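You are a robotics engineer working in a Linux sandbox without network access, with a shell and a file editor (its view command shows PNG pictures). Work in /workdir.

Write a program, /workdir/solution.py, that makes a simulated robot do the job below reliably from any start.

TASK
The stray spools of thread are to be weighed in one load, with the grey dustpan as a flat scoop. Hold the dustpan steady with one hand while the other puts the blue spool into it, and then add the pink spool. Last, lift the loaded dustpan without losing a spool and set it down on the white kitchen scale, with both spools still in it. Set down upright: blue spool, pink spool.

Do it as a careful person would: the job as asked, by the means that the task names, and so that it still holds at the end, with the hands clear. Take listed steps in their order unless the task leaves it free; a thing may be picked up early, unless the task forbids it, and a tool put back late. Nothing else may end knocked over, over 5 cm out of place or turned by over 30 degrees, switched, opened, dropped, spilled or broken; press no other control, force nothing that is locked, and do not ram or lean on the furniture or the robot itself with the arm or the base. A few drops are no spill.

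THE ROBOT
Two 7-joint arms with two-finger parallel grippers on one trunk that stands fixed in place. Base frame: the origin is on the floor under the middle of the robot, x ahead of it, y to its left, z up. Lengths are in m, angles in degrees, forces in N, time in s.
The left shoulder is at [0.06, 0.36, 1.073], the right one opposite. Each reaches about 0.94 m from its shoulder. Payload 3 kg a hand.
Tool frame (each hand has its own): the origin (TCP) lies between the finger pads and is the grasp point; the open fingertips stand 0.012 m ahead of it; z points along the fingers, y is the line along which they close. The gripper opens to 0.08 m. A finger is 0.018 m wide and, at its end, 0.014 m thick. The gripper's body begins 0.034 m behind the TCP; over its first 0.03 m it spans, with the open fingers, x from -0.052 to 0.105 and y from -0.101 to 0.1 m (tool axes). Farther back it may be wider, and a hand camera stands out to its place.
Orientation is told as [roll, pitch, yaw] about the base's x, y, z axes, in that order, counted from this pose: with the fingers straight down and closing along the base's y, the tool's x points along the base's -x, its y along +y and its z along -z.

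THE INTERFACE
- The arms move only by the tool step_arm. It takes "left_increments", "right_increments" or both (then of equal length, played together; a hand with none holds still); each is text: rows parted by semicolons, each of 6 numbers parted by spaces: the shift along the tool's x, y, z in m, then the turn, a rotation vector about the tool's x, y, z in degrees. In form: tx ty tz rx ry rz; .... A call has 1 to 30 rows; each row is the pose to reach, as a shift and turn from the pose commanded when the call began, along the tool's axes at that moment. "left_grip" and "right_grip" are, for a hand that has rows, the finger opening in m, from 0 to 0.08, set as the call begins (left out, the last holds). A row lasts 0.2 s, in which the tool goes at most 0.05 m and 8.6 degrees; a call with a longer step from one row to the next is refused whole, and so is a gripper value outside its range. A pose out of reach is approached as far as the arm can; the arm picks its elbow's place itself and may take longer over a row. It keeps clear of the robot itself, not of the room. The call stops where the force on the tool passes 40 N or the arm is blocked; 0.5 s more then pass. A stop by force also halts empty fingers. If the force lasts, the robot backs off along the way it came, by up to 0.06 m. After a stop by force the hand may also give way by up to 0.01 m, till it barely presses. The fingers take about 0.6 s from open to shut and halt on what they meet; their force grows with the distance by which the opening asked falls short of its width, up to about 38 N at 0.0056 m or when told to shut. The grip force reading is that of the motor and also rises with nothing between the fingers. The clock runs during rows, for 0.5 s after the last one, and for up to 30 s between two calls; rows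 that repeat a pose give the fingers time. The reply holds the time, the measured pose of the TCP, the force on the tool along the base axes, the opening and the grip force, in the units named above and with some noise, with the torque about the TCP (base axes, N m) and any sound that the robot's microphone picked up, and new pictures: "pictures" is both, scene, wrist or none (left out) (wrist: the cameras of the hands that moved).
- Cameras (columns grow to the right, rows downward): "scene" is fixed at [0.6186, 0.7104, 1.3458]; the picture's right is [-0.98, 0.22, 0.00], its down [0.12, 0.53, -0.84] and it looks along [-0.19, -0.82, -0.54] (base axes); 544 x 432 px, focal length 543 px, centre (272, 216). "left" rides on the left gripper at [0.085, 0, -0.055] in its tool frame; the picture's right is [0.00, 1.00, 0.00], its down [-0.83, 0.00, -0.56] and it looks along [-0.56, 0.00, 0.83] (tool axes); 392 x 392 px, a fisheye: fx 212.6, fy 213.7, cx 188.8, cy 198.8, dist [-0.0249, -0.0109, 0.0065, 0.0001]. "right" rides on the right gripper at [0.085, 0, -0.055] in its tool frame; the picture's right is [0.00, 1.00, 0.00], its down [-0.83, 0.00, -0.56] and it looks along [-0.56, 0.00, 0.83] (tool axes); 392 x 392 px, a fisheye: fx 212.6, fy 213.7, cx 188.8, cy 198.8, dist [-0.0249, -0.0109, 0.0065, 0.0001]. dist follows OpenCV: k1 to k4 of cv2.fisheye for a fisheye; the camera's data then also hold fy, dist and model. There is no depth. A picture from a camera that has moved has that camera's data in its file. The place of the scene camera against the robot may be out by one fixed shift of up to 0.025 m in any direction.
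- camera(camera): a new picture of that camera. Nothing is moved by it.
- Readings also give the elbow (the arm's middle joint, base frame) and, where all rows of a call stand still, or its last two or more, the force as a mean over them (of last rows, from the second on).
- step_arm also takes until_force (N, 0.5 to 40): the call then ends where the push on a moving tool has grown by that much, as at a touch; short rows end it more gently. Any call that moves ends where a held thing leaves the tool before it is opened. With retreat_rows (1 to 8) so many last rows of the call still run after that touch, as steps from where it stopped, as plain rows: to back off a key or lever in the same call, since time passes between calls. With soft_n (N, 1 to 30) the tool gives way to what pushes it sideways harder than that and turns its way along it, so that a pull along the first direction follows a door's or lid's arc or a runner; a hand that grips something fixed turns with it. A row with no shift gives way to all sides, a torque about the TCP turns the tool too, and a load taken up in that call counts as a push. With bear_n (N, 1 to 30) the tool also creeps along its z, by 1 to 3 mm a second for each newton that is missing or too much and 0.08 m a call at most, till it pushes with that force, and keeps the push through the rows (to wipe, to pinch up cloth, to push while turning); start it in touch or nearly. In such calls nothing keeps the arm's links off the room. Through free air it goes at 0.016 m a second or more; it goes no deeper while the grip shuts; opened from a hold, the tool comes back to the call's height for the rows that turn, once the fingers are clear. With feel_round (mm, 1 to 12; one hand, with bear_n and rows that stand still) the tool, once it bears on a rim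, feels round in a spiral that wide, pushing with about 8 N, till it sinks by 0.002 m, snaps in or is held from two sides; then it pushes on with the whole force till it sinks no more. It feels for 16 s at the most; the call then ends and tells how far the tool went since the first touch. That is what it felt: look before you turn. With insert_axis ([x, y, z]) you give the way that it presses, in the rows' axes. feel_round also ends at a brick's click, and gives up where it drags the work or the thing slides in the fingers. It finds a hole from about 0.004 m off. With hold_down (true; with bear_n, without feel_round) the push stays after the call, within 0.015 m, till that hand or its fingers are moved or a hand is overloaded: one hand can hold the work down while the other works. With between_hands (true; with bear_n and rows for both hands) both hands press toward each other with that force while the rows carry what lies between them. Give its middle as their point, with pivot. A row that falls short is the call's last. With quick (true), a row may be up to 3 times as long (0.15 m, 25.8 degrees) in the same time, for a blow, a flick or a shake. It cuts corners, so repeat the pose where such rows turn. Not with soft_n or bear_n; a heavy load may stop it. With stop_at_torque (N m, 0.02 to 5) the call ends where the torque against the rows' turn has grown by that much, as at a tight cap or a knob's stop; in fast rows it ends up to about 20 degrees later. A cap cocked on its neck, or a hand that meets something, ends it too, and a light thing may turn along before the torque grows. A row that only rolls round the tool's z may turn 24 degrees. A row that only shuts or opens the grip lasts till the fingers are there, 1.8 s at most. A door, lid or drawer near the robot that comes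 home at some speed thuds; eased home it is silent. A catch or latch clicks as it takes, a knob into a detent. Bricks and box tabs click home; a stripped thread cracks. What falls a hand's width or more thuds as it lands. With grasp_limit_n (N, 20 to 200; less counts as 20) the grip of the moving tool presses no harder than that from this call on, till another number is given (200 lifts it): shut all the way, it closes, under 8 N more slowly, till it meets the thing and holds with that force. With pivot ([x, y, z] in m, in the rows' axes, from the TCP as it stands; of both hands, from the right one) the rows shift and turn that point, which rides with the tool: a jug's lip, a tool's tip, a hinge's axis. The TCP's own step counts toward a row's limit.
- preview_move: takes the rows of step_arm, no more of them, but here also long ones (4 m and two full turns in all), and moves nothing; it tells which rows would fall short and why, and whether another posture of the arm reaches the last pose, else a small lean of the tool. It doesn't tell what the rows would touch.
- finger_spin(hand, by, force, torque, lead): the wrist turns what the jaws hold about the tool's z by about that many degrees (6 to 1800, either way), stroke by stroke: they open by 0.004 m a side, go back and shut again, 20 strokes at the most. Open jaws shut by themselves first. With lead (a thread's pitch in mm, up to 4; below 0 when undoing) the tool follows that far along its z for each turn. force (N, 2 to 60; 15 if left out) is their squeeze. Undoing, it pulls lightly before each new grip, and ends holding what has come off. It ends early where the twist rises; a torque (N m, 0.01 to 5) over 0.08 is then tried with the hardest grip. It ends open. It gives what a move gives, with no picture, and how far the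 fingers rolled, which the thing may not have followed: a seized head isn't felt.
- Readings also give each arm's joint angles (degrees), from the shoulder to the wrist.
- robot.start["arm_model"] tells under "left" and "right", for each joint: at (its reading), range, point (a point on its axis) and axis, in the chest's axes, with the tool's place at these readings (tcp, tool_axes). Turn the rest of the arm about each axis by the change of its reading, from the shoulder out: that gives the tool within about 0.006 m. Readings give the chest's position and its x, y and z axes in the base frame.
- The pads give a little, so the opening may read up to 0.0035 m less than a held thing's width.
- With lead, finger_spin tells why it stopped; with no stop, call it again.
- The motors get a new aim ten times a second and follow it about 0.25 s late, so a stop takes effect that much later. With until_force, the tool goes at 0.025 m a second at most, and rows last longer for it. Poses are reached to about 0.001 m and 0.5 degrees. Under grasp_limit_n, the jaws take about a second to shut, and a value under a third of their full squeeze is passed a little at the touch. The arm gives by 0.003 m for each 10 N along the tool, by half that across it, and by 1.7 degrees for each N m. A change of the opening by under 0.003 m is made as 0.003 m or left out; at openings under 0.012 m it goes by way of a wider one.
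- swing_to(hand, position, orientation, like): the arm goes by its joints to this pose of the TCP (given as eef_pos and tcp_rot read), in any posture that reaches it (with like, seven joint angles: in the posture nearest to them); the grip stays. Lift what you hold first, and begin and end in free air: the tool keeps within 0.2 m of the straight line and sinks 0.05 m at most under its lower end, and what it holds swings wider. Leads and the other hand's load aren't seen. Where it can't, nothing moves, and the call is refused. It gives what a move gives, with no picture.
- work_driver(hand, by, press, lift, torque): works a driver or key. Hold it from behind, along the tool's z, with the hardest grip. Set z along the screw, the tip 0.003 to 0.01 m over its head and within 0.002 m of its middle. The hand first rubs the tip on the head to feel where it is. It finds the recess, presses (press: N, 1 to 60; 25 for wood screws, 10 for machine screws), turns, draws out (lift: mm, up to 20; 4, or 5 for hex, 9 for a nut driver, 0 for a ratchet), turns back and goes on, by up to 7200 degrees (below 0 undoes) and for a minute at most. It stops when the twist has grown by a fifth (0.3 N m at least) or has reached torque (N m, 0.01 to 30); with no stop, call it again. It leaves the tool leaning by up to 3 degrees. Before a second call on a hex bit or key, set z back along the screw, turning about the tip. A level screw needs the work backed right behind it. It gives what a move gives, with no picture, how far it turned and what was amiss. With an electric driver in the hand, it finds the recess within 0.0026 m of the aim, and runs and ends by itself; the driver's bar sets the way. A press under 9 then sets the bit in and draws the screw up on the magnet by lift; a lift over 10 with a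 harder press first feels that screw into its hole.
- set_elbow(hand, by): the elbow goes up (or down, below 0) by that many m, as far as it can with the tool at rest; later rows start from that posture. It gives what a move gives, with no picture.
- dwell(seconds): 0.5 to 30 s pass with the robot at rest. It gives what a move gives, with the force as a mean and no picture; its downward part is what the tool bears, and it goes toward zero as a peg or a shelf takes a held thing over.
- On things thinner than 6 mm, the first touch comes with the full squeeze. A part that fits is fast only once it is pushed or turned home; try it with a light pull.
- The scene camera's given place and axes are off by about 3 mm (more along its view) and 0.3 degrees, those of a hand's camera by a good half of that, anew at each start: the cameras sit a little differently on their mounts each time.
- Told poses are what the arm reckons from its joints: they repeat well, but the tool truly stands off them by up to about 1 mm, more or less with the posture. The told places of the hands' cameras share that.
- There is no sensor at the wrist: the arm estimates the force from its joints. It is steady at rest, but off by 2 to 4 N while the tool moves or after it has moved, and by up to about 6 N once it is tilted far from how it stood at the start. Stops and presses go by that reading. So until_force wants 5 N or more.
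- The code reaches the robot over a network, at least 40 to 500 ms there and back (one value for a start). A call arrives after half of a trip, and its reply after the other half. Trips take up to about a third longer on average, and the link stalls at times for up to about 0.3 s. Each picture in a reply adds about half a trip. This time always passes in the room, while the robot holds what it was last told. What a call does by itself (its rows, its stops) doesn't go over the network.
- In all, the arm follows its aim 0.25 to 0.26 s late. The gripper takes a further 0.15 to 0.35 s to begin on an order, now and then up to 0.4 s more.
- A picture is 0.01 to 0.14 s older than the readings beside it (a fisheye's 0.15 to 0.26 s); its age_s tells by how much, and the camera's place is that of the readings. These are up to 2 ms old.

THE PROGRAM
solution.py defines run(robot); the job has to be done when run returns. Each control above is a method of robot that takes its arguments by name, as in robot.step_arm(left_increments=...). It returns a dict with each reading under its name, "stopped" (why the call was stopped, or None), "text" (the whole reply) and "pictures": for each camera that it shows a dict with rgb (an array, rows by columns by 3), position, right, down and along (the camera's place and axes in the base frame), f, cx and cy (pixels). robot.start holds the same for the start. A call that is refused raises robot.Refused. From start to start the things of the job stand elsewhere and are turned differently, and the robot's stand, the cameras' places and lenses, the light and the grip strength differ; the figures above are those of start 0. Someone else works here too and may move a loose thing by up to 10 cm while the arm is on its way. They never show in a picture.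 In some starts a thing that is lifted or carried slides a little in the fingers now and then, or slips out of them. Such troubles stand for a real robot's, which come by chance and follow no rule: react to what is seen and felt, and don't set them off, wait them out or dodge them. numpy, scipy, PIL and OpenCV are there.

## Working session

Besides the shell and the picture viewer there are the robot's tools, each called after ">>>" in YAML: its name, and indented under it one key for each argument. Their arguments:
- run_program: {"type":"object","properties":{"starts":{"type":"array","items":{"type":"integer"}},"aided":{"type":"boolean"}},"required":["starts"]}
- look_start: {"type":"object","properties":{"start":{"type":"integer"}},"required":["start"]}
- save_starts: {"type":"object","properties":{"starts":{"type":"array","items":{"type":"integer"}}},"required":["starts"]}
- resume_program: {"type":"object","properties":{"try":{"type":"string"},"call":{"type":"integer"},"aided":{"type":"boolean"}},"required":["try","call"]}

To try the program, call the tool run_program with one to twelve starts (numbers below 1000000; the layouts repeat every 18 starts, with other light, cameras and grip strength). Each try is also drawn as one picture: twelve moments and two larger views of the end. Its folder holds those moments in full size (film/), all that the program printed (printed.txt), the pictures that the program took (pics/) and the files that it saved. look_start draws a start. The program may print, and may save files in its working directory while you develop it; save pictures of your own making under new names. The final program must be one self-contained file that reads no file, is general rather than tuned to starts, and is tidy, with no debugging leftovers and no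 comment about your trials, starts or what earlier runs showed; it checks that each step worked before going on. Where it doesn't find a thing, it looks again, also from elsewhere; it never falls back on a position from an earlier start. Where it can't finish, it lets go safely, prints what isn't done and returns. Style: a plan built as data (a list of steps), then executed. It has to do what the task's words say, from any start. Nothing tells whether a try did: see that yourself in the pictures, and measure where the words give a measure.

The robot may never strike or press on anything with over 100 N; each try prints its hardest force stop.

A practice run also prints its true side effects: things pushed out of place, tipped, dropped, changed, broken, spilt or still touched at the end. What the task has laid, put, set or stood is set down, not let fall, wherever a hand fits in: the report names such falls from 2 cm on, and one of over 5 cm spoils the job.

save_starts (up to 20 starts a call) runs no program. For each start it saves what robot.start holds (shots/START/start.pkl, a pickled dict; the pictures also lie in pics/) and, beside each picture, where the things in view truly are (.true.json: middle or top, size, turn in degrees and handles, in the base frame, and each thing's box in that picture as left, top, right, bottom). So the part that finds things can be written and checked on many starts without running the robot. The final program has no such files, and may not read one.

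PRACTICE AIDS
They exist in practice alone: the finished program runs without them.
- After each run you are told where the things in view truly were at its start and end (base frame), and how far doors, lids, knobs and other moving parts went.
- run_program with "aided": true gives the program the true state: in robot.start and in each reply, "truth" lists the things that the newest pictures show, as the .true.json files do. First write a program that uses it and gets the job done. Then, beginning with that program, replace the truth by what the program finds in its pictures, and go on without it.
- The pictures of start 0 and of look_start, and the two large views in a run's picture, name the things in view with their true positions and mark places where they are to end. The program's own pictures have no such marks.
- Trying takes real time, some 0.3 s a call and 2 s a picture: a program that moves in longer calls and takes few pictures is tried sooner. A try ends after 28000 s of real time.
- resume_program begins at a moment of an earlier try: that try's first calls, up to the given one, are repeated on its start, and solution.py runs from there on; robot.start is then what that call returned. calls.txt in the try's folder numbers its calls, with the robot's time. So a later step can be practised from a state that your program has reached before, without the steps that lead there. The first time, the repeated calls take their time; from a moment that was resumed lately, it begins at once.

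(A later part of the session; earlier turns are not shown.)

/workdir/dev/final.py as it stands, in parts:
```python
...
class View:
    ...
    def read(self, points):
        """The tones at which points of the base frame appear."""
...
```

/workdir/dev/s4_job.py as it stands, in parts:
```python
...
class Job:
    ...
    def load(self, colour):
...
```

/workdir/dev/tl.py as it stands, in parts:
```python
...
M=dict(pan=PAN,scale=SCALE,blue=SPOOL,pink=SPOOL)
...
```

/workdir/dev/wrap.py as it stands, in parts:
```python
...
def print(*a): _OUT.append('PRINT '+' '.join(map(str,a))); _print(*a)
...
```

>>> run_program:
  starts: [8,10,12,4,6,16]
  aided: true

```text
start 8: the program ran to its end; ended at 237 s after 157 calls; force stops 0; side effects: none; picture: runs/014_start8/film.png
truly, at the start (base frame, m): dustpan middle [0.389, 0.117, 0.772], turned 97.0 degrees; thread spool middle [0.319, -0.109, 0.761], turned -158.0 degrees; dustpan top [0.385, 0.154, 0.745], turned 97.0 degrees; thread spool middle [0.312, -0.188, 0.761], turned 16.0 degrees; kitchen scale pan top [0.663, -0.27, 0.758], turned -90.0 degrees; kitchen scale tare button middle [0.563, -0.335, 0.759], slid to -0.0 (shut 0.0, open 0.002); kitchen scale middle [0.645, -0.27, 0.749], turned -90.0 degrees; flat poly bag middle [0.722, 0.03, 0.742], its own corners [[0.536, 0.154, 0.744], [0.545, -0.105, 0.747], [0.918, -0.093, 0.74], [0.909, 0.167, 0.741]], 100% lying open; lint roller middle [0.622, 0.423, 0.763], turned -69.0 degrees; lot card middle [0.835, -0.23, 0.741], turned -93.0 degrees; sticky roll middle [0.702, 0.453, 0.763], turned to -0.0 degrees (shut 0.0, open 360.0); ink pad middle [0.925, -0.385, 0.748], turned -90.0 degrees
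truly, at the end (base frame, m): dustpan middle [0.637, -0.244, 0.79], turned -5.0 degrees; thread spool middle [0.708, -0.205, 0.783], turned -122.0 degrees; dustpan top [0.674, -0.247, 0.763], turned -5.0 degrees; thread spool middle [0.702, -0.288, 0.783], turned 40.0 degrees; kitchen scale pan top [0.663, -0.27, 0.758], turned -90.0 degrees; kitchen scale tare button middle [0.563, -0.335, 0.759], slid to -0.0 (shut 0.0, open 0.002); kitchen scale middle [0.645, -0.27, 0.749], turned -90.0 degrees; lint roller middle [0.622, 0.423, 0.763], turned -69.0 degrees; lot card middle [0.835, -0.23, 0.741], turned -93.0 degrees; sticky roll middle [0.702, 0.453, 0.763], turned to -0.0 degrees (shut 0.0, open 360.0); flat poly bag middle [0.722, 0.031, 0.742], its own corners [[0.536, 0.154, 0.743], [0.545, -0.105, 0.747], [0.918, -0.093, 0.74], [0.909, 0.167, 0.74]], 100% lying open; ink pad middle [0.925, -0.385, 0.748], turned -90.0 degrees
truly, parts that move: kitchen scale tare button slides from 0 (shut) to 2 (open) mm: -0 at the start, -0 to -0 on the way, -0 at the end; sticky roll turns from 0 (shut) to 360 (open) degrees: -0 at the start, -0 to -0 on the way, -0 at the end
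Done: the dustpan is on the scale with both spools upright in it.

start 10: the program ran to its end; ended at 302 s after 166 calls; force stops 0; side effects: none; picture: runs/014_start10/film.png
truly, at the start (base frame, m): dustpan middle [0.351, 0.168, 0.772], turned 102.0 degrees; thread spool middle [0.429, -0.154, 0.761], turned -5.0 degrees; dustpan top [0.343, 0.205, 0.745], turned 102.0 degrees; thread spool middle [0.297, -0.199, 0.761], turned 130.0 degrees; kitchen scale pan top [0.663, -0.22, 0.758], turned -90.0 degrees; kitchen scale tare button middle [0.563, -0.285, 0.759], slid to -0.0 (shut 0.0, open 0.002); kitchen scale middle [0.645, -0.22, 0.749], turned -90.0 degrees; flat poly bag middle [0.722, 0.08, 0.742], its own corners [[0.536, 0.204, 0.744], [0.545, -0.055, 0.747], [0.918, -0.043, 0.74], [0.909, 0.217, 0.741]], 100% lying open; lint roller middle [0.622, 0.473, 0.763], turned -69.0 degrees
truly, at the end (base frame, m): dustpan middle [0.639, -0.217, 0.79], turned -5.0 degrees; thread spool middle [0.711, -0.184, 0.783], turned 71.0 degrees; dustpan top [0.677, -0.22, 0.763], turned -5.0 degrees; thread spool middle [0.703, -0.265, 0.783], turned 130.0 degrees; kitchen scale pan top [0.663, -0.22, 0.758], turned -90.0 degrees; kitchen scale tare button middle [0.563, -0.285, 0.759], slid to -0.0 (shut 0.0, open 0.002); kitchen scale middle [0.645, -0.22, 0.749], turned -90.0 degrees; lint roller middle [0.622, 0.473, 0.763], turned -69.0 degrees; lot card middle [0.835, -0.18, 0.741], turned -93.0 degrees; sticky roll middle [0.702, 0.503, 0.763], turned to -0.0 degrees (shut 0.0, open 360.0); flat poly bag middle [0.723, 0.08, 0.742], its own corners [[0.536, 0.204, 0.744], [0.545, -0.055, 0.747], [0.918, -0.043, 0.74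], [0.909, 0.217, 0.74]], 100% lying open; ink pad middle [0.925, -0.335, 0.748], turned -90.0 degrees
truly, parts that move: kitchen scale tare button slides from 0 (shut) to 2 (open) mm: -0 at the start, -0 to -0 on the way, -0 at the end; sticky roll turns from 0 (shut) to 360 (open) degrees: -0 at the start, -0 to -0 on the way, -0 at the end
Done: the dustpan is on the scale with both spools upright in it.

start 12: the program ran to its end; ended at 261 s after 128 calls; force stops 0; side effects: none; picture: runs/014_start12/film.png
truly, at the start (base frame, m): dustpan middle [0.358, 0.371, 0.772], turned -88.0 degrees; thread spool middle [0.325, -0.26, 0.761], turned 24.0 degrees; dustpan top [0.359, 0.333, 0.745], turned -88.0 degrees; thread spool middle [0.381, 0.099, 0.761], turned -3.0 degrees; kitchen scale pan top [0.663, -0.17, 0.758], turned -90.0 degrees; kitchen scale tare button middle [0.563, -0.235, 0.759], slid to -0.0 (shut 0.0, open 0.002); lint roller middle [0.621, 0.523, 0.763], turned -69.0 degrees; kitchen scale middle [0.645, -0.17, 0.749], turned -90.0 degrees; sticky roll middle [0.701, 0.553, 0.763], turned to -0.0 degrees (shut 0.0, open 360.0)
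truly, at the end (base frame, m): dustpan middle [0.646, -0.17, 0.79], turned -5.0 degrees; thread spool middle [0.711, -0.135, 0.783], turned 157.0 degrees; dustpan top [0.684, -0.173, 0.763], turned -5.0 degrees; thread spool middle [0.705, -0.215, 0.783], turned 93.0 degrees; kitchen scale pan top [0.663, -0.17, 0.758], turned -90.0 degrees; kitchen scale tare button middle [0.563, -0.235, 0.759], slid to -0.0 (shut 0.0, open 0.002); kitchen scale middle [0.645, -0.17, 0.749], turned -90.0 degrees; lint roller middle [0.621, 0.523, 0.763], turned -69.0 degrees; lot card middle [0.835, -0.13, 0.741], turned -93.0 degrees; sticky roll middle [0.701, 0.553, 0.763], turned to -0.0 degrees (shut 0.0, open 360.0); flat poly bag middle [0.722, 0.131, 0.742], its own corners [[0.536, 0.254, 0.744], [0.545, -0.005, 0.747], [0.918, 0.007, 0.74], [0.909, 0.267, 0.741]], 100% lying open; ink pad middle [0.925, -0.285, 0.748], turned -90.0 degrees
truly, parts that move: kitchen scale tare button slides from 0 (shut) to 2 (open) mm: -0 at the start, -0 to -0 on the way, -0 at the end; sticky roll turns from 0 (shut) to 360 (open) degrees: -0 at the start, -0 to -0 on the way, -0 at the end
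Done: the dustpan is on the scale with both spools upright in it.

start 4: the program ran to its end; ended at 165 s after 109 calls; force stops 0; side effects: none; picture: runs/014_start4/film.png
truly, at the start (base frame, m): dustpan middle [0.43, 0.308, 0.772], turned -90.0 degrees; thread spool middle [0.405, 0.046, 0.761], turned -172.0 degrees; dustpan top [0.43, 0.27, 0.745], turned -90.0 degrees; thread spool middle [0.459, -0.191, 0.761], turned -168.0 degrees; kitchen scale pan top [0.713, -0.17, 0.758], turned -90.0 degrees; kitchen scale tare button middle [0.613, -0.235, 0.759], slid to -0.0 (shut 0.0, open 0.002); kitchen scale middle [0.695, -0.17, 0.749], turned -90.0 degrees; lot card middle [0.885, -0.13, 0.741], turned -93.0 degrees; flat poly bag middle [0.773, 0.13, 0.742], its own corners [[0.586, 0.254, 0.744], [0.595, -0.005, 0.747], [0.968, 0.007, 0.74], [0.959, 0.267, 0.741]], 100% lying open; lint roller middle [0.672, 0.523, 0.763], turned -69.0 degrees; ink pad middle [0.975, -0.285, 0.748], turned -90.0 degrees
truly, at the end (base frame, m): dustpan middle [0.689, -0.17, 0.79], turned -5.0 degrees; thread spool middle [0.758, -0.132, 0.783], turned -68.0 degrees; dustpan top [0.727, -0.173, 0.763], turned -5.0 degrees; thread spool middle [0.754, -0.212, 0.783], turned -48.0 degrees; kitchen scale pan top [0.713, -0.17, 0.758], turned -90.0 degrees; kitchen scale tare button middle [0.613, -0.235, 0.759], slid to -0.0 (shut 0.0, open 0.002); kitchen scale middle [0.695, -0.17, 0.749], turned -90.0 degrees; lot card middle [0.885, -0.13, 0.741], turned -93.0 degrees; lint roller middle [0.672, 0.523, 0.763], turned -69.0 degrees; flat poly bag middle [0.773, 0.13, 0.742], its own corners [[0.586, 0.254, 0.744], [0.595, -0.005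, 0.747], [0.968, 0.007, 0.74], [0.959, 0.267, 0.741]], 100% lying open; ink pad middle [0.975, -0.285, 0.748], turned -90.0 degrees; sticky roll middle [0.752, 0.553, 0.763], turned to -0.0 degrees (shut 0.0, open 360.0)
truly, parts that move: kitchen scale tare button slides from 0 (shut) to 2 (open) mm: -0 at the start, -0 to -0 on the way, -0 at the end; sticky roll turns from 0 (shut) to 360 (open) degrees: -0 at the start, -0 to -0 on the way, -0 at the end
Done: the dustpan is on the scale with both spools upright in it.

start 6: the program ran to its end; ended at 165 s after 116 calls; force stops 0; side effects: none; picture: runs/014_start6/film.png
truly, at the start (base frame, m): dustpan middle [0.38, 0.308, 0.772], turned -90.0 degrees; thread spool middle [0.414, 0.031, 0.761], turned 117.0 degrees; dustpan top [0.38, 0.27, 0.745], turned -90.0 degrees; thread spool middle [0.273, -0.053, 0.761], turned 1.0 degrees; kitchen scale pan top [0.663, -0.17, 0.758], turned -90.0 degrees; kitchen scale middle [0.645, -0.17, 0.749], turned -90.0 degrees; kitchen scale tare button middle [0.563, -0.235, 0.759], slid to -0.0 (shut 0.0, open 0.002); lint roller middle [0.621, 0.523, 0.763], turned -69.0 degrees; lot card middle [0.835, -0.13, 0.741], turned -93.0 degrees; sticky roll middle [0.701, 0.553, 0.763], turned to -0.0 degrees (shut 0.0, open 360.0); flat poly bag middle [0.722, 0.131, 0.742], its own corners [[0.536, 0.254, 0.744], [0.545, -0.005, 0.747], [0.918, 0.007, 0.74], [0.909, 0.267, 0.741]], 100% lying open; lid middle [0.965, -0.06, 0.796], turned -90.0 degrees; ink pad middle [0.925, -0.285, 0.748], turned -90.0 degrees; rubber stamp middle [0.965, -0.175, 0.779], turned -82.0 degrees; button tub middle [0.965, -0.06, 0.769], turned -90.0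 degrees
truly, at the end (base frame, m): dustpan middle [0.642, -0.168, 0.79], turned -5.0 degrees; thread spool middle [0.711, -0.134, 0.783], turned -147.0 degrees; dustpan top [0.679, -0.171, 0.763], turned -5.0 degrees; thread spool middle [0.707, -0.212, 0.783], turned 5.0 degrees; kitchen scale pan top [0.663, -0.17, 0.758], turned -90.0 degrees; kitchen scale tare button middle [0.563, -0.235, 0.759], slid to -0.0 (shut 0.0, open 0.002); kitchen scale middle [0.645, -0.17, 0.749], turned -90.0 degrees; lint roller middle [0.621, 0.523, 0.763], turned -69.0 degrees; lot card middle [0.835, -0.13, 0.741], turned -93.0 degrees; sticky roll middle [0.701, 0.553, 0.763], turned to -0.0 degrees (shut 0.0, open 360.0); flat poly bag middle [0.722, 0.131, 0.742], its own corners [[0.536, 0.254, 0.744], [0.545, -0.005, 0.747], [0.918, 0.007, 0.74], [0.909, 0.267, 0.74]], 100% lying open; ink pad middle [0.925, -0.285, 0.748], turned -90.0 degrees
truly, parts that move: kitchen scale tare button slides from 0 (shut) to 2 (open) mm: -0 at the start, -0 to -0 on the way, -0 at the end; sticky roll turns from 0 (shut) to 360 (open) degrees: -0 at the start, -0 to -0 on the way, -0 at the end
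The dustpan slid in the fingers; gripping it anew.
Done: the dustpan is on the scale with both spools upright in it.

start 16: the program ran to its end; ended at 160 s after 104 calls; force stops 0; side effects: none; picture: runs/014_start16/film.png
truly, at the start (base frame, m): dustpan middle [0.48, 0.258, 0.772], turned -90.0 degrees; thread spool middle [0.555, -0.244, 0.761], turned 133.0 degrees; dustpan top [0.48, 0.22, 0.745], turned -90.0 degrees; thread spool middle [0.401, -0.24, 0.761], turned 55.0 degrees; kitchen scale pan top [0.763, -0.22, 0.758], turned -90.0 degrees; kitchen scale tare button middle [0.663, -0.285, 0.759], slid to -0.0 (shut 0.0, open 0.002); lint roller middle [0.721, 0.473, 0.763], turned -69.0 degrees; kitchen scale middle [0.745, -0.22, 0.749], turned -90.0 degrees; flat poly bag middle [0.822, 0.081, 0.742], its own corners [[0.636, 0.204, 0.744], [0.645, -0.055, 0.747], [1.018, -0.043, 0.74], [1.009, 0.217, 0.741]], 100% lying open; sticky roll middle [0.801, 0.503, 0.763], turned to -0.0 degrees (shut 0.0, open 360.0)
truly, at the end (base frame, m): dustpan middle [0.741, -0.157, 0.79], turned -45.0 degrees; thread spool middle [0.817, -0.173, 0.783], turned -144.0 degrees; dustpan top [0.768, -0.183, 0.763], turned -45.0 degrees; thread spool middle [0.761, -0.231, 0.783], turned 31.0 degrees; kitchen scale pan top [0.763, -0.22, 0.758], turned -90.0 degrees; kitchen scale tare button middle [0.663, -0.285, 0.759], slid to -0.0 (shut 0.0, open 0.002); kitchen scale middle [0.745, -0.22, 0.749], turned -90.0 degrees; lot card middle [0.935, -0.18, 0.741], turned -93.0 degrees; lint roller middle [0.721, 0.473, 0.763], turned -69.0 degrees; flat poly bag middle [0.822, 0.081, 0.742], its own corners [[0.636, 0.204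, 0.744], [0.645, -0.055, 0.747], [1.018, -0.043, 0.74], [1.009, 0.217, 0.74]], 100% lying open; ink pad middle [1.025, -0.335, 0.748], turned -90.0 degrees
truly, parts that move: kitchen scale tare button slides from 0 (shut) to 2 (open) mm: -0 at the start, -0 to -0 on the way, -0 at the end; sticky roll turns from 0 (shut) to 360 (open) degrees: -0 at the start, -0 to -0 on the way, -0 at the end
Done: the dustpan is on the scale with both spools upright in it.
```

```bash
cd /workdir && cat > dev/sum.py <<'EOF'
import sys,glob,re
import numpy as np
for d in sorted(sum((glob.glob('runs/'+p+'*') for p in sys.argv[1:]),[])):
    try: L=open(d+'/trace.txt').read().split('\n')
    except Exception as e: print(d,'no trace'); continue
    sag=[float(l.split()[1]) for l in L if l.startswith('   SAG')]
    see={}
    for l in L:
        m=re.match(r'   SEE (\w+) (None|\[.*?\]) q\s*\[?\s*([\d.]+)?',l)
        if m:
            e=re.search(r'err (\S+) (\S+)',l)
            see.setdefault(m[1],[]).append((float(m[3]) if m[2]!='None' else -1, np.hypot(float(e[1]),float(e[2])) if e else 0))
    print(d.split('/')[1],'sag max %s'%(sorted(sag)[-3:]), ' '.join('%s q%.2f e%.0f n%d'%(k,min([q for q,_ in v if q>0] or [0]),max(e for _,e in v),sum(q<0 for q,_ in v)) for k,v in see.items()))
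    for l in L:
        if 'STOP' in l or 'REFUSED' in l or ('PRINT' in l and 'Done:' not in l) or 'LYING' in l or re.search(r"\['",l): print('     ',re.sub(r' op \S+ F','',l)[:260])
EOF
python dev/sum.py 014
```

```text
014_start10 sag max [0.0046, 0.0052, 0.0058] pan q0.86 e3 n0 scale q0.43 e3 n0 blue q0.57 e7 n0 pink q0.55 e4 n2
      99 t=177.5 load/feel/move r [0.5208, 0.1232, 0.7751] [0.0, -0.2, 129.3] [1.0, 0.5, -0.1] q [38, 46, 9, 98, -10, 38, -77] STOP stopped in row 10 (right hand): the force on the tool changed by as much as was asked; the commanded pose now lies on the row's line, 
      115 t=211.9 load/feel/move r [0.4575, 0.0728, 0.7764] [-0.2, -9.8, 129.2] [-0.5, 0.1, 1.4] q [51, 35, -4, 117, 25, 28, -104] STOP stopped in row 9 (right hand): the force on the tool changed by as much as was asked; the commanded pose now lies on the row's lin
014_start12 sag max [0.0081, 0.0083, 0.0129] pan q0.76 e5 n0 scale q0.49 e2 n0 blue q0.37 e3 n5 pink q0.51 e3 n0
014_start16 sag max [0.0075, 0.0076, 0.0092] pan q0.70 e2 n0 scale q0.61 e3 n0 blue q0.47 e2 n0 pink q0.50 e4 n1
      30 t=55.9 load/feel/move r [0.5216, 0.1931, 0.774] [0.0, 0.1, 89.7] [-1.0, -0.1, 2.9] q [41, 54, 11, 81, -13, 46, -33] STOP stopped in row 7 (right hand): the force on the tool changed by as much as was asked; the commanded pose now lies on the row's line, as 
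014_start4 sag max [0.0039, 0.0049, 0.0074] pan q0.80 e4 n0 scale q0.45 e3 n0 blue q0.44 e3 n0 pink q0.52 e3 n0
      44 t=80.2 load/feel/move r [0.3934, 0.2407, 0.7741] [0.0, 0.2, 89.9] [0.6, 0.1, 0.8] q [51, 49, 12, 92, -14, 41, -21] STOP stopped in row 8 (right hand): the force on the tool changed by as much as was asked; the commanded pose now lies on the row's line, as f
014_start6 sag max [0.0126, 0.013, 0.0267] pan q0.80 e3 n0 scale q0.43 e3 n0 blue q0.49 e5 n0 pink q0.50 e4 n0
      PRINT The dustpan slid in the fingers; gripping it anew.
014_start8 sag max [0.0049, 0.0062, 0.0114] pan q0.83 e6 n0 scale q0.47 e3 n0 blue q0.55 e3 n0 pink q0.46 e2 n2
      106 t=163.1 load/feel/move r [0.4278, 0.0174, 0.7683] [0.3, 0.1, 128.8] [-0.2, 0.1, 0.6] q [41, 30, 4, 130, -6, 21, -79] STOP stopped in row 11 (right hand): the force on the tool changed by as much as was asked; the commanded pose now lies on the row's line, 
```

View /workdir/runs/014_start10/film.png

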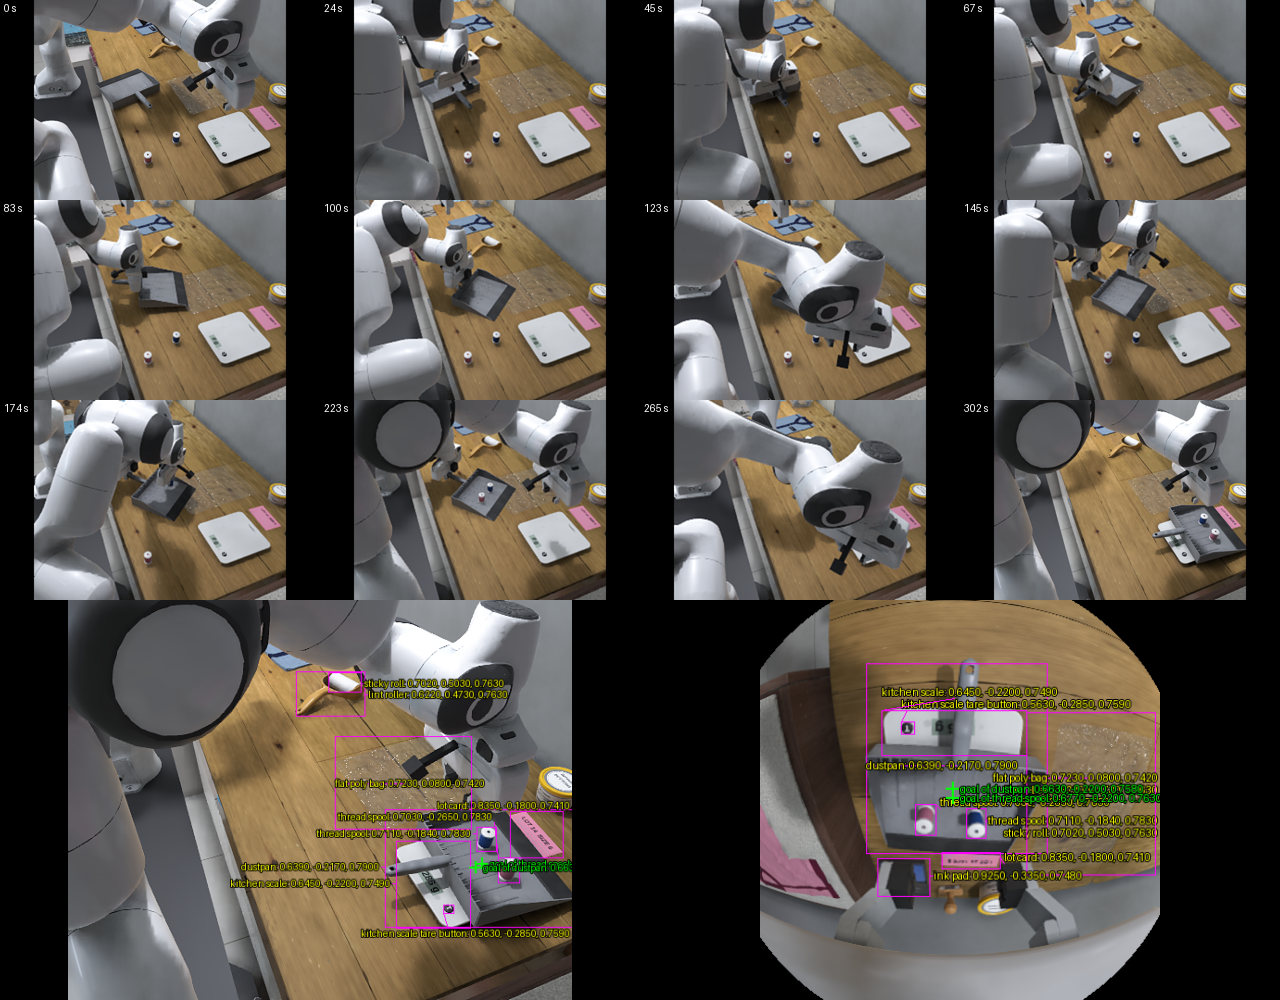

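```bash
cd /workdir && grep -E "SAG|PRINT|grip_to_lift|move_pan/feel|GOAL" runs/014_start6/trace.txt | cut -c1-170; echo; grep -vE "fly_pan|SAG" runs/014_start12/trace.txt | cut -c1-190 | head -90; grep SAG runs/014_start12/trace.txt | awk '{printf "%s ",$2}'
```

```text
51 t=86.6 weigh/move_pan/grip_to_lift/release/grip l [0.3782, 0.4486, 0.7895] [0.0, -15.0, -90.6] op 0.0500 F [1.1, 0.1, -0.1] q [11, 10, -24, 160, 54, 24, -155]  
52 t=90.8 weigh/move_pan/grip_to_lift/feel/move l [0.3785, 0.3757, 0.7732] [-0.2, -3.2, -90.4] op 0.0500 F [0.3, 0.1, 1.2] q [23, 14, -14, 162, 60, 8, -140]  
53 t=92.7 weigh/move_pan/grip_to_lift/feel/move l [0.3791, 0.3581, 0.7733] [0.3, -3.0, -90.5] op 0.0500 F [1.2, 0.4, 0.0] q [24, 14, -12, 162, 61, 6, -138]  
54 t=94.3 weigh/move_pan/grip_to_lift/close_on/grip l [0.3788, 0.3582, 0.7732] [0.3, -3.0, -90.5] op 0.0220 F [0.8, 0.3, 1.0] q [24, 14, -12, 162, 61, 6, -138]  
55 LOOK#15 left weigh/move_pan/grip_to_lift/look
   SCALE_GOAL [0.6407, -0.1664, 0.758, 0.0, 0.0, -5.0] 
   SAG 0.0106 ([0.379, 0.304, 0.811], 2)
   SAG 0.009 ([0.391, 0.282, 0.812], 1)
   SAG 0.0065 ([0.402, 0.26, 0.812], 2)
   SAG 0.0108 ([0.414, 0.239, 0.812], 1)
   SAG 0.0103 ([0.426, 0.218, 0.812], 2)
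   SAG 0.0112 ([0.439, 0.197, 0.811], 2)
   SAG 0.0082 ([0.45, 0.174, 0.812], 2)
   SAG 0.0113 ([0.462, 0.154, 0.812], 1)
   SAG 0.0111 ([0.474, 0.132, 0.811], 2)
   SAG 0.0108 ([0.486, 0.111, 0.812], 1)
   SAG 0.0115 ([0.498, 0.09, 0.812], 2)
   SAG 0.0115 ([0.51, 0.067, 0.811], 2)
   SAG 0.0108 ([0.522, 0.047, 0.812], 2)
   SAG 0.0101 ([0.533, 0.025, 0.812], 2)
   SAG 0.0091 ([0.546, 0.004, 0.812], 2)
   SAG 0.0126 ([0.558, -0.017, 0.811], 2)
   SAG 0.0114 ([0.569, -0.039, 0.812], 2)
   SAG 0.0116 ([0.581, -0.06, 0.812], 2)
   SAG 0.013 ([0.593, -0.081, 0.811], 2)
   SAG 0.0267 ([0.605, -0.103, 0.812], 2)
96 t=136.5 weigh/move_pan/feel/move l [0.5527, -0.0875, 0.7914] [0.0, -3.6, -16.7] op 0.0220 F [1.7, -0.7, 2.3] q [70, 47, -29, 100, 32, 38, 6]  
PRINT The dustpan slid in the fingers; gripping it anew.
97 t=137.7 weigh/move_pan/grip_to_lift/release/grip l [0.5528, -0.0875, 0.7904] [0.1, -2.8, -16.8] op 0.0500 F [0.2, 0.4, 0.7] q [69, 47, -29, 100, 32, 39, 7]  
98 t=139.3 weigh/move_pan/grip_to_lift/feel/move l [0.5403, -0.0829, 0.7913] [0.1, -2.8, -16.8] op 0.0500 F [1.8, 1.6, 2.0] q [70, 46, -29, 103, 32, 37, 7]  
99 t=141.1 weigh/move_pan/grip_to_lift/feel/move l [0.5577, -0.0882, 0.7912] [-0.3, -3.1, -16.7] op 0.0500 F [0.9, 0.2, 0.1] q [69, 48, -30, 99, 33, 39, 6]  
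100 t=142.8 weigh/move_pan/grip_to_lift/close_on/grip l [0.5576, -0.0882, 0.7912] [-0.3, -3.1, -16.7] op 0.0220 F [0.8, 0.2, -0.1] q [69, 48, -30, 99, 33, 39, 6]  
101 LOOK#36 left weigh/move_pan/grip_to_lift/look
   SCALE_GOAL [0.6407, -0.1664, 0.758, 0.0, 0.0, -5.0] 
   SAG 0.0031 ([0.609, -0.105, 0.813], 1)
   SAG 0.0071 ([0.621, -0.125, 0.814], 1)
   SAG 0.0039 ([0.63, -0.146, 0.812], 1)
   SAG 0.0046 ([0.641, -0.168, 0.813], 1)
110 t=153.8 weigh/move_pan/feel/move l [0.5869, -0.1616, 0.7915] [-0.1, -3.5, -5.1] op 0.0220 F [0.8, 0.0, -1.2] q [68, 60, -31, 77, 32, 50, 25]  
PRINT Done: the dustpan is on the scale with both spools upright in it.

1 t=1.5 survey/travel l [0.4202, 0.2498, 1.0801] [0.2, -0.1, 0.1] op 0.0800 F [1.0, 0.1, -0.4] q [16, -31, 1, 148, 0, 63, 17]  
2 LOOK#0 left survey/look
3 t=3.9 survey/travel r [0.42, -0.1801, 1.0799] [0.1, -0.1, -0.2] op 0.0800 F [0.1, -0.2, 0.8] q [25, -26, 1, 144, 0, 62, 26]  
4 LOOK#1 right survey/look
   SEE pan [0.358, 0.371, 0.74, 0.0, 0.0, -88.025] q [0.91 1.25] err 0.4 -0.3 yaw -0.0 tilt 0
   SEE scale [0.646, -0.171, 0.74, 0.0, 0.0, 359.831] q [0.99 2.  ] err 0.6 -0.6 yaw -0.2 tilt 0
   SEE blue None q  
   SEE pink [0.382, 0.098, 0.762, 0.0, 0.0, 0.0] q 0.59  err 1.0 -1.1 tilt 0
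5 t=9.2 survey/travel r [0.3998, -0.3599, 0.9998] [0.1, -0.3, 55.1] op 0.0800 F [1.5, 0.6, 0.4] q [0, -32, 0, 161, 0, 51, -55]  
6 LOOK#2 right survey/look
   SEE pan [0.359, 0.371, 0.74, 0.0, 0.0, -87.865] q [0.9  1.32] err 0.7 -0.4 yaw 0.1 tilt 0
   SEE scale [0.646, -0.17, 0.74, 0.0, 0.0, -0.121] q [0.98 2.76] err 0.8 -0.4 yaw -0.1 tilt 0
   SEE blue None q  
   SEE pink [0.382, 0.098, 0.762, 0.0, 0.0, 0.0] q 0.59  err 1.0 -1.1 tilt 0
7 t=15.2 survey/travel l [0.4201, 0.3004, 0.9997] [-0.2, -0.1, -75.1] op 0.0800 F [-0.2, -2.1, 1.5] q [10, -27, -1, 157, 0, 50, -66]  
8 LOOK#3 left survey/look
   SEE pan [0.357, 0.371, 0.74, 0.0, 0.0, -88.022] q [0.87 2.01] err -1.2 -0.2 yaw -0.0 tilt 0
   SEE scale [0.646, -0.172, 0.74, 0.0, 0.0, -0.415] q [0.97 3.7 ] err 0.8 -1.8 yaw -0.4 tilt 0
   SEE blue None q  
   SEE pink [0.378, 0.098, 0.762, 0.0, 0.0, 0.0] q 0.61  err -2.7 -1.1 tilt 0
9 t=21.9 survey/travel r [0.5801, -0.2197, 1.0399] [0.0, 0.1, 0.1] op 0.0800 F [-0.1, -0.8, -0.7] q [12, 0, 3, 123, 0, 57, 15]  
10 LOOK#4 right survey/look
   SEE pan [0.357, 0.371, 0.74, 0.0, 0.0, -87.989] q [0.87 2.05] err -1.2 -0.2 yaw 0.0 tilt 0
   SEE scale [0.646, -0.171, 0.74, 0.0, 0.0, -0.196] q [0.97 4.68] err 1.0 -1.3 yaw -0.2 tilt 0
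   SEE blue None q  
   SEE pink [0.378, 0.098, 0.762, 0.0, 0.0, 0.0] q 0.61  err -2.7 -1.1 tilt 0
11 t=28.9 survey/travel l [0.5805, 0.1495, 1.0401] [-0.1, 0.4, -19.8] op 0.0800 F [-2.1, 0.5, 0.8] q [19, 4, 3, 118, 0, 58, 2]  
12 LOOK#5 left survey/look
   SEE pan [0.357, 0.371, 0.74, 0.0, 0.0, -88.011] q [0.88 2.27] err -1.1 -0.3 yaw -0.0 tilt 0
   SEE scale [0.646, -0.171, 0.74, 0.0, 0.0, -0.238] q [0.98 5.6 ] err 0.7 -1.3 yaw -0.2 tilt 0
   SEE blue None q  
   SEE pink [0.378, 0.098, 0.762, 0.0, 0.0, 0.0] q 0.61  err -2.7 -1.1 tilt 0
13 t=38.9 survey/travel r [0.4502, -0.1198, 0.9799] [0.0, 0.3, -180.0] op 0.0800 F [1.1, -0.7, 0.3] q [31, -8, 1, 142, 0, 45, -148]  
14 LOOK#6 right survey/look
   SEE pan [0.357, 0.371, 0.74, 0.0, 0.0, -87.998] q [0.88 2.54] err -1.1 -0.3 yaw 0.0 tilt 0
   SEE scale [0.645, -0.171, 0.74, 0.0, 0.0, -0.239] q [0.97 6.11] err -0.3 -1.3 yaw -0.2 tilt 0
   SEE blue [0.325, -0.258, 0.762, 0.0, 0.0, 0.0] q 0.46  err -0.1 1.8 tilt 0
   SEE pink [0.378, 0.098, 0.762, 0.0, 0.0, 0.0] q 0.61  err -2.7 -1.1 tilt 0
15 t=46.2 hold_pan/straddle_handle/grip l [0.5803, 0.15, 1.0401] [-0.1, 0.3, -19.9] op 0.0499 F [-1.2, -0.4, 0.2] q [19, 4, 3, 118, 0, 58, 2]  
16 t=49.7 hold_pan/straddle_handle/approach/travel l [0.3761, 0.4254, 0.9705] [0.0, 0.2, -87.9] op 0.0499 F [1.7, -0.2, 0.6] q [-12, -32, 0, 166, 0, 46, -99]  
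17 LOOK#7 left hold_pan/straddle_handle/approach/look
   SEE pan [0.354, 0.371, 0.74, 0.0, 0.0, -87.835] q [0.88 0.95] err -3.7 -0.3 yaw 0.2 tilt 0
18 t=53.7 hold_pan/straddle_handle/approach/reach/move l [0.3492, 0.51, 0.8596] [0.2, -15.2, -88.0] op 0.0499 F [0.5, -0.5, 1.2] q [-7, -8, -25, 164, 19, 32, -136]  
19 LOOK#8 left hold_pan/straddle_handle/approach/look
   SEE pan [0.353, 0.37, 0.74, 0.0, 0.0, -88.13] q [0.92 0.74] err -4.5 -1.1 yaw -0.1 tilt 0
20 t=56.3 hold_pan/straddle_handle/approach/wait r [0.45, -0.1201, 0.98] [0.0, 0.3, 180.0] op 0.0800 F [0.7, -0.1, 0.4] q [31, -8, 1, 143, 0, 45, -148]  
21 LOOK#9 left hold_pan/straddle_handle/approach/look
   SEE pan [0.354, 0.37, 0.74, 0.0, 0.0, -87.993] q [0.92 0.73] err -4.2 -1.1 yaw 0.0 tilt 0
22 t=61.9 hold_pan/straddle_handle/feel/move l [0.349, 0.5101, 0.7897] [-0.2, -14.9, -87.9] op 0.0499 F [0.0, 0.4, 1.7] q [-4, 10, -21, 160, 46, 24, -158]  
23 t=63.4 hold_pan/close_on/grip l [0.349, 0.5102, 0.7897] [-0.1, -14.8, -88.0] op 0.0220 F [-0.8, 1.1, 2.9] q [-4, 10, -21, 160, 46, 24, -158]  
24 t=67.4 hold_pan/look_into_pan/travel r [0.3581, 0.2348, 0.9203] [0.0, 0.1, 91.9] op 0.0800 F [1.0, -1.0, 1.0] q [64, 30, 0, 100, 0, 51, -29]  
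25 LOOK#10 right hold_pan/look_into_pan/look
   SEE pan [0.356, 0.371, 0.74, 0.0, 0.0, -87.947] q [0.76 0.91] err 1.9 0.6 yaw 0.1 tilt 0
26 t=70.1 load/grip r [0.3582, 0.2347, 0.9204] [0.0, 0.1, 92.0] op 0.0561 F [1.3, -1.0, 0.9] q [64, 30, 0, 100, 0, 51, -29]  
   SPOOL_GRIPS [[0.3249, -0.2582, 0.764, 0.0, -10.0, 150.0], [0.3982, 0.307, 0.7685, 0.0, -10.0, 92.0526]] 
27 t=73.9 load/approach/travel r [0.3765, -0.2882, 0.8997] [0.0, -4.8, 149.7] op 0.0561 F [2.0, -0.7, 0.8] q [14, -18, -3, 167, 4, 34, -141]  
28 LOOK#11 right load/approach/look
   SEE blue [0.324, -0.259, 0.762, 0.0, 0.0, 0.0] q 0.47  err -0.5 1.4 tilt 0
   SPOOL_GRIPS [[0.3245, -0.2586, 0.764, 0.0, -10.0, 210.0], [0.3982, 0.307, 0.7685, 0.0, -10.0, 92.0526]] 
29 t=78.5 load/approach/reach/move r [0.3245, -0.2589, 0.8169] [0.0, -10.1, -149.7] op 0.0561 F [0.8, -1.5, 0.1] q [25, -3, -4, 170, -5, 23, -185]  
30 LOOK#12 right load/approach/look
   SEE blue [0.348, -0.205, 0.762, 0.0, 0.0, 0.0] q 0.46  err -0.8 -1.2 tilt 0
   SPOOL_GRIPS [[0.3482, -0.2052, 0.764, 0.0, 0.0, 60.0], [0.3982, 0.307, 0.7685, 0.0, 0.0, 92.0526]] 
31 t=81.9 load/approach/travel/rise/move r [0.3244, -0.2589, 0.8998] [-0.1, -10.1, -149.7] op 0.0561 F [0.0, -0.8, -0.1] q [25, -23, -4, 170, -5, 43, -185]  
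32 t=86.5 load/approach/travel r [0.3603, -0.2399, 0.8995] [0.1, 0.1, 60.1] op 0.0561 F [0.5, -0.6, 0.8] q [21, -19, 1, 170, 1, 30, -39]  
33 LOOK#13 right load/approach/look
   SEE blue [0.35, -0.202, 0.762, 0.0, 0.0, 0.0] q 0.37  err 1.0 2.3 tilt 0
   SPOOL_GRIPS [[0.35, -0.2017, 0.764, 0.0, 0.0, 60.0], [0.3982, 0.307, 0.7685, 0.0, 0.0, 92.0526]] 
34 t=89.9 load/approach/reach/move r [0.3495, -0.2023, 0.8165] [0.0, -0.2, 60.0] op 0.0561 F [-0.2, -0.6, 0.4] q [23, 2, 5, 168, -1, 10, -31]  
35 LOOK#14 right load/approach/look
   SEE blue [0.35, -0.202, 0.762, 0.0, 0.0, 0.0] q 0.58  err 1.4 1.8 tilt 0
36 t=92.0 load/approach/wait r [0.3494, -0.2023, 0.8164] [0.0, -0.2, 60.0] op 0.0561 F [-0.1, -0.6, 0.4] q [23, 2, 5, 168, -1, 10, -31]  
37 LOOK#15 right load/approach/look
   SEE blue [0.35, -0.202, 0.762, 0.0, 0.0, 0.0] q 0.57  err 1.4 1.9 tilt 0
38 t=96.4 load/feel/move r [0.3511, -0.2022, 0.7647] [-0.1, -0.2, 60.0] op 0.0561 F [-0.1, -0.3, 1.3] q [27, 15, 0, 165, -6, -1, -27]  
39 t=98.3 load/close_on/grip r [0.3512, -0.202, 0.7642] [0.0, 0.3, 60.0] op 0.0167 F [0.6, -0.6, 0.9] q [27, 15, 0, 165, -6, 0, -27]  
40 t=101.2 load/reach/move r [0.3502, -0.2024, 0.829] [0.0, -0.2, 59.9] op 0.0167 F [0.1, -0.6, -0.3] q [23, -2, 6, 168, 1, 13, -32]  
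41 t=106.0 load/reach/move r [0.3737, 0.0525, 0.8313] [0.0, -0.5, 75.9] op 0.0167 F [0.5, -1.8, -1.3] q [37, 20, 14, 134, -10, 27, -16]  
42 t=110.7 load/reach/move r [0.3978, 0.3066, 0.8312] [0.0, 0.4, 92.0] op 0.0167 F [0.5, -1.2, 0.5] q [52, 54, 16, 73, -16, 56, -21]  
43 t=114.8 load/feel/move r [0.3982, 0.3074, 0.7676] [0.1, -0.2, 92.0] op 0.0167 F [0.5, -0.7, 1.6] q [52, 61, 15, 70, -17, 50, -21]  
44 t=116.3 load/release/grip r [0.3982, 0.3074, 0.7676] [0.1, -0.2, 92.0] op 0.0418 F [0.5, -0.7, 1.7] q [52, 61, 15, 70, -17, 50, -21]  
45 t=119.4 load/rise/move r [0.3984, 0.3082, 0.9] [0.1, -0.2, 92.0] op 0.0418 F [1.3, -1.1, -0.3] q [51, 48, 18, 73, -15, 61, -22]  
46 t=121.3 load/look_into_pan/travel r [0.3605, 0.2356, 0.9205] [0.1, -0.3, 92.2] op 0.0418 F [1.2, 0.3, -0.4] q [62, 30, 2, 99, -1, 51, -28]  
47 LOOK#16 right load/look_into_pan/look
   SEE pan [0.356, 0.371, 0.74, 0.0, 0.0, -88.09] q [0.76 0.88] err 1.8 1.2 yaw -0.1 tilt 0
   SEE blue [0.399, 0.306, 0.766, 0.0, 0.0, 0.0] q 0.45  err 1.0 0.1 tilt 0
48 t=124.2 load/grip r [0.3606, 0.2358, 0.9201] [0.1, -0.1, 92.2] op 0.0558 F [0.9, 0.3, -0.5] q [62, 30, 2, 99, -1, 51, -28]  
   SPOOL_GRIPS [[0.3783, 0.0979, 0.764, 0.0, 0.0, 80.0], [0.318, 0.3049, 0.7685, 0.0, 0.0, 91.9103]] 
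49 t=126.4 load/approach/travel r [0.3675, 0.0381, 0.9001] [0.0, -0.2, 79.9] op 0.0558 F [0.7, 0.0, -0.2] q [54, 8, -2, 137, 1, 35, -28]  
50 LOOK#17 right load/approach/look
0.001 0.0023 -0.0003 0.0001 0.0014 0.002 0.0019 0.0022 0.0038 0.0029 0.0022 0.003 0.0045 0.0081 0.0047 0.005 0.0021 0.0038 0.0058 0.0078 0.0047 0.0083 0.0129 0.0013 0.0015 
```

```bash
cd /workdir && cat dev/tl.py dev/ds.py && cat > dev/t8.py <<'EOF'
import sys; sys.path.insert(0,'dev')
from tl import *
import pickle
L=pickle.load(open('runs/014_start6/log.pkl','rb')); M=pickle.load(open('runs/014_start12/log.pkl','rb'))
ims=[L[i]['pic']['rgb'] for i in (15,16,33,35)]+[M[i]['pic']['rgb'] for i in (1,2,13,14)]
ims=np.array(ims); im=np.vstack([np.hstack(ims[:4]),np.hstack(ims[4:])])
cv2.imwrite('tmp/a.png',im[...,::-1])
EOF
python dev/t8.py
```

```text
import time,sys
exec(open('/workdir/dev/s1_geom.py').read()+open('/workdir/dev/s2_see.py').read())
from ds import *
import cam
def tpose(name,t):
    c=np.array(t['centre'],float)
    if name=='pan': return np.r_[c[:2],c[2]-0.032,0,0,t['yaw']]
    if name=='scale': return np.r_[c[:2],TABLE,0,0,t['yaw']+90]
    return np.r_[c,0,0,0]
M=dict(pan=PAN,scale=SCALE,blue=SPOOL,pink=SPOOL)
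def draw(pic,items,k=2,view=None):
    im=pic['rgb'].copy()
    if view is not None: im[view.tones[...,3]<.5,0]=150
    im=cv2.resize(im,None,fx=k,fy=k,interpolation=cv2.INTER_CUBIC)
    for n,p,*col in items:
        if p is None: continue
        pts,_=silhouette(M[n],within(p,pic['position']))
        for u,v in cam.project(pic,placed(p,pts)):
            cv2.circle(im,(int(round((u+.5)*k-.5)),int(round((v+.5)*k-.5))),1,col[0] if col else (0,255,0),-1)
    return im
def hp(e): h=e['cam']; return np.array(list(e['st'][h+'_eef_pos'])+list(e['st'][h+'_tcp_rot']))
def V(e): return View(e['pic'],hp(e),e['st'][e['cam']+'_opening'])
def err(p,t): return 'NONE' if p is None else '%5.1f %5.1f %4.1f'%(*(1000*(p-t)[:2]),wrap(p[5]-t[5]))
import pickle, glob, numpy as np, cv2
from PIL import Image
def logs(pat='runs/00[689]*/log.pkl'):
    for f in sorted(glob.glob('/workdir/'+pat)):
        yield f.split('/')[-2], pickle.load(open(f,'rb'))
def sheet(ims,cols,out,labels=None,size=None):
    if size: ims=[cv2.resize(np.ascontiguousarray(i),size,interpolation=cv2.INTER_AREA if i.shape[1]>size[0] else cv2.INTER_CUBIC) for i in ims]
    h=max(i.shape[0] for i in ims); w=max(i.shape[1] for i in ims); rows=-(-len(ims)//cols)
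    S=np.zeros((rows*h,cols*w,3),np.uint8)
    for k,i in enumerate(ims):
        if i.ndim==2: i=np.dstack([i]*3)
        i=np.ascontiguousarray(i.astype(np.uint8))
        if labels: cv2.putText(i,str(labels[k]),(3,12),0,0.42,(0,0,0),3); cv2.putText(i,str(labels[k]),(3,12),0,0.42,(255,255,0),1)
        S[k//cols*h:k//cols*h+i.shape[0],k%cols*w:k%cols*w+i.shape[1]]=i
    Image.fromarray(S).save(out)
```

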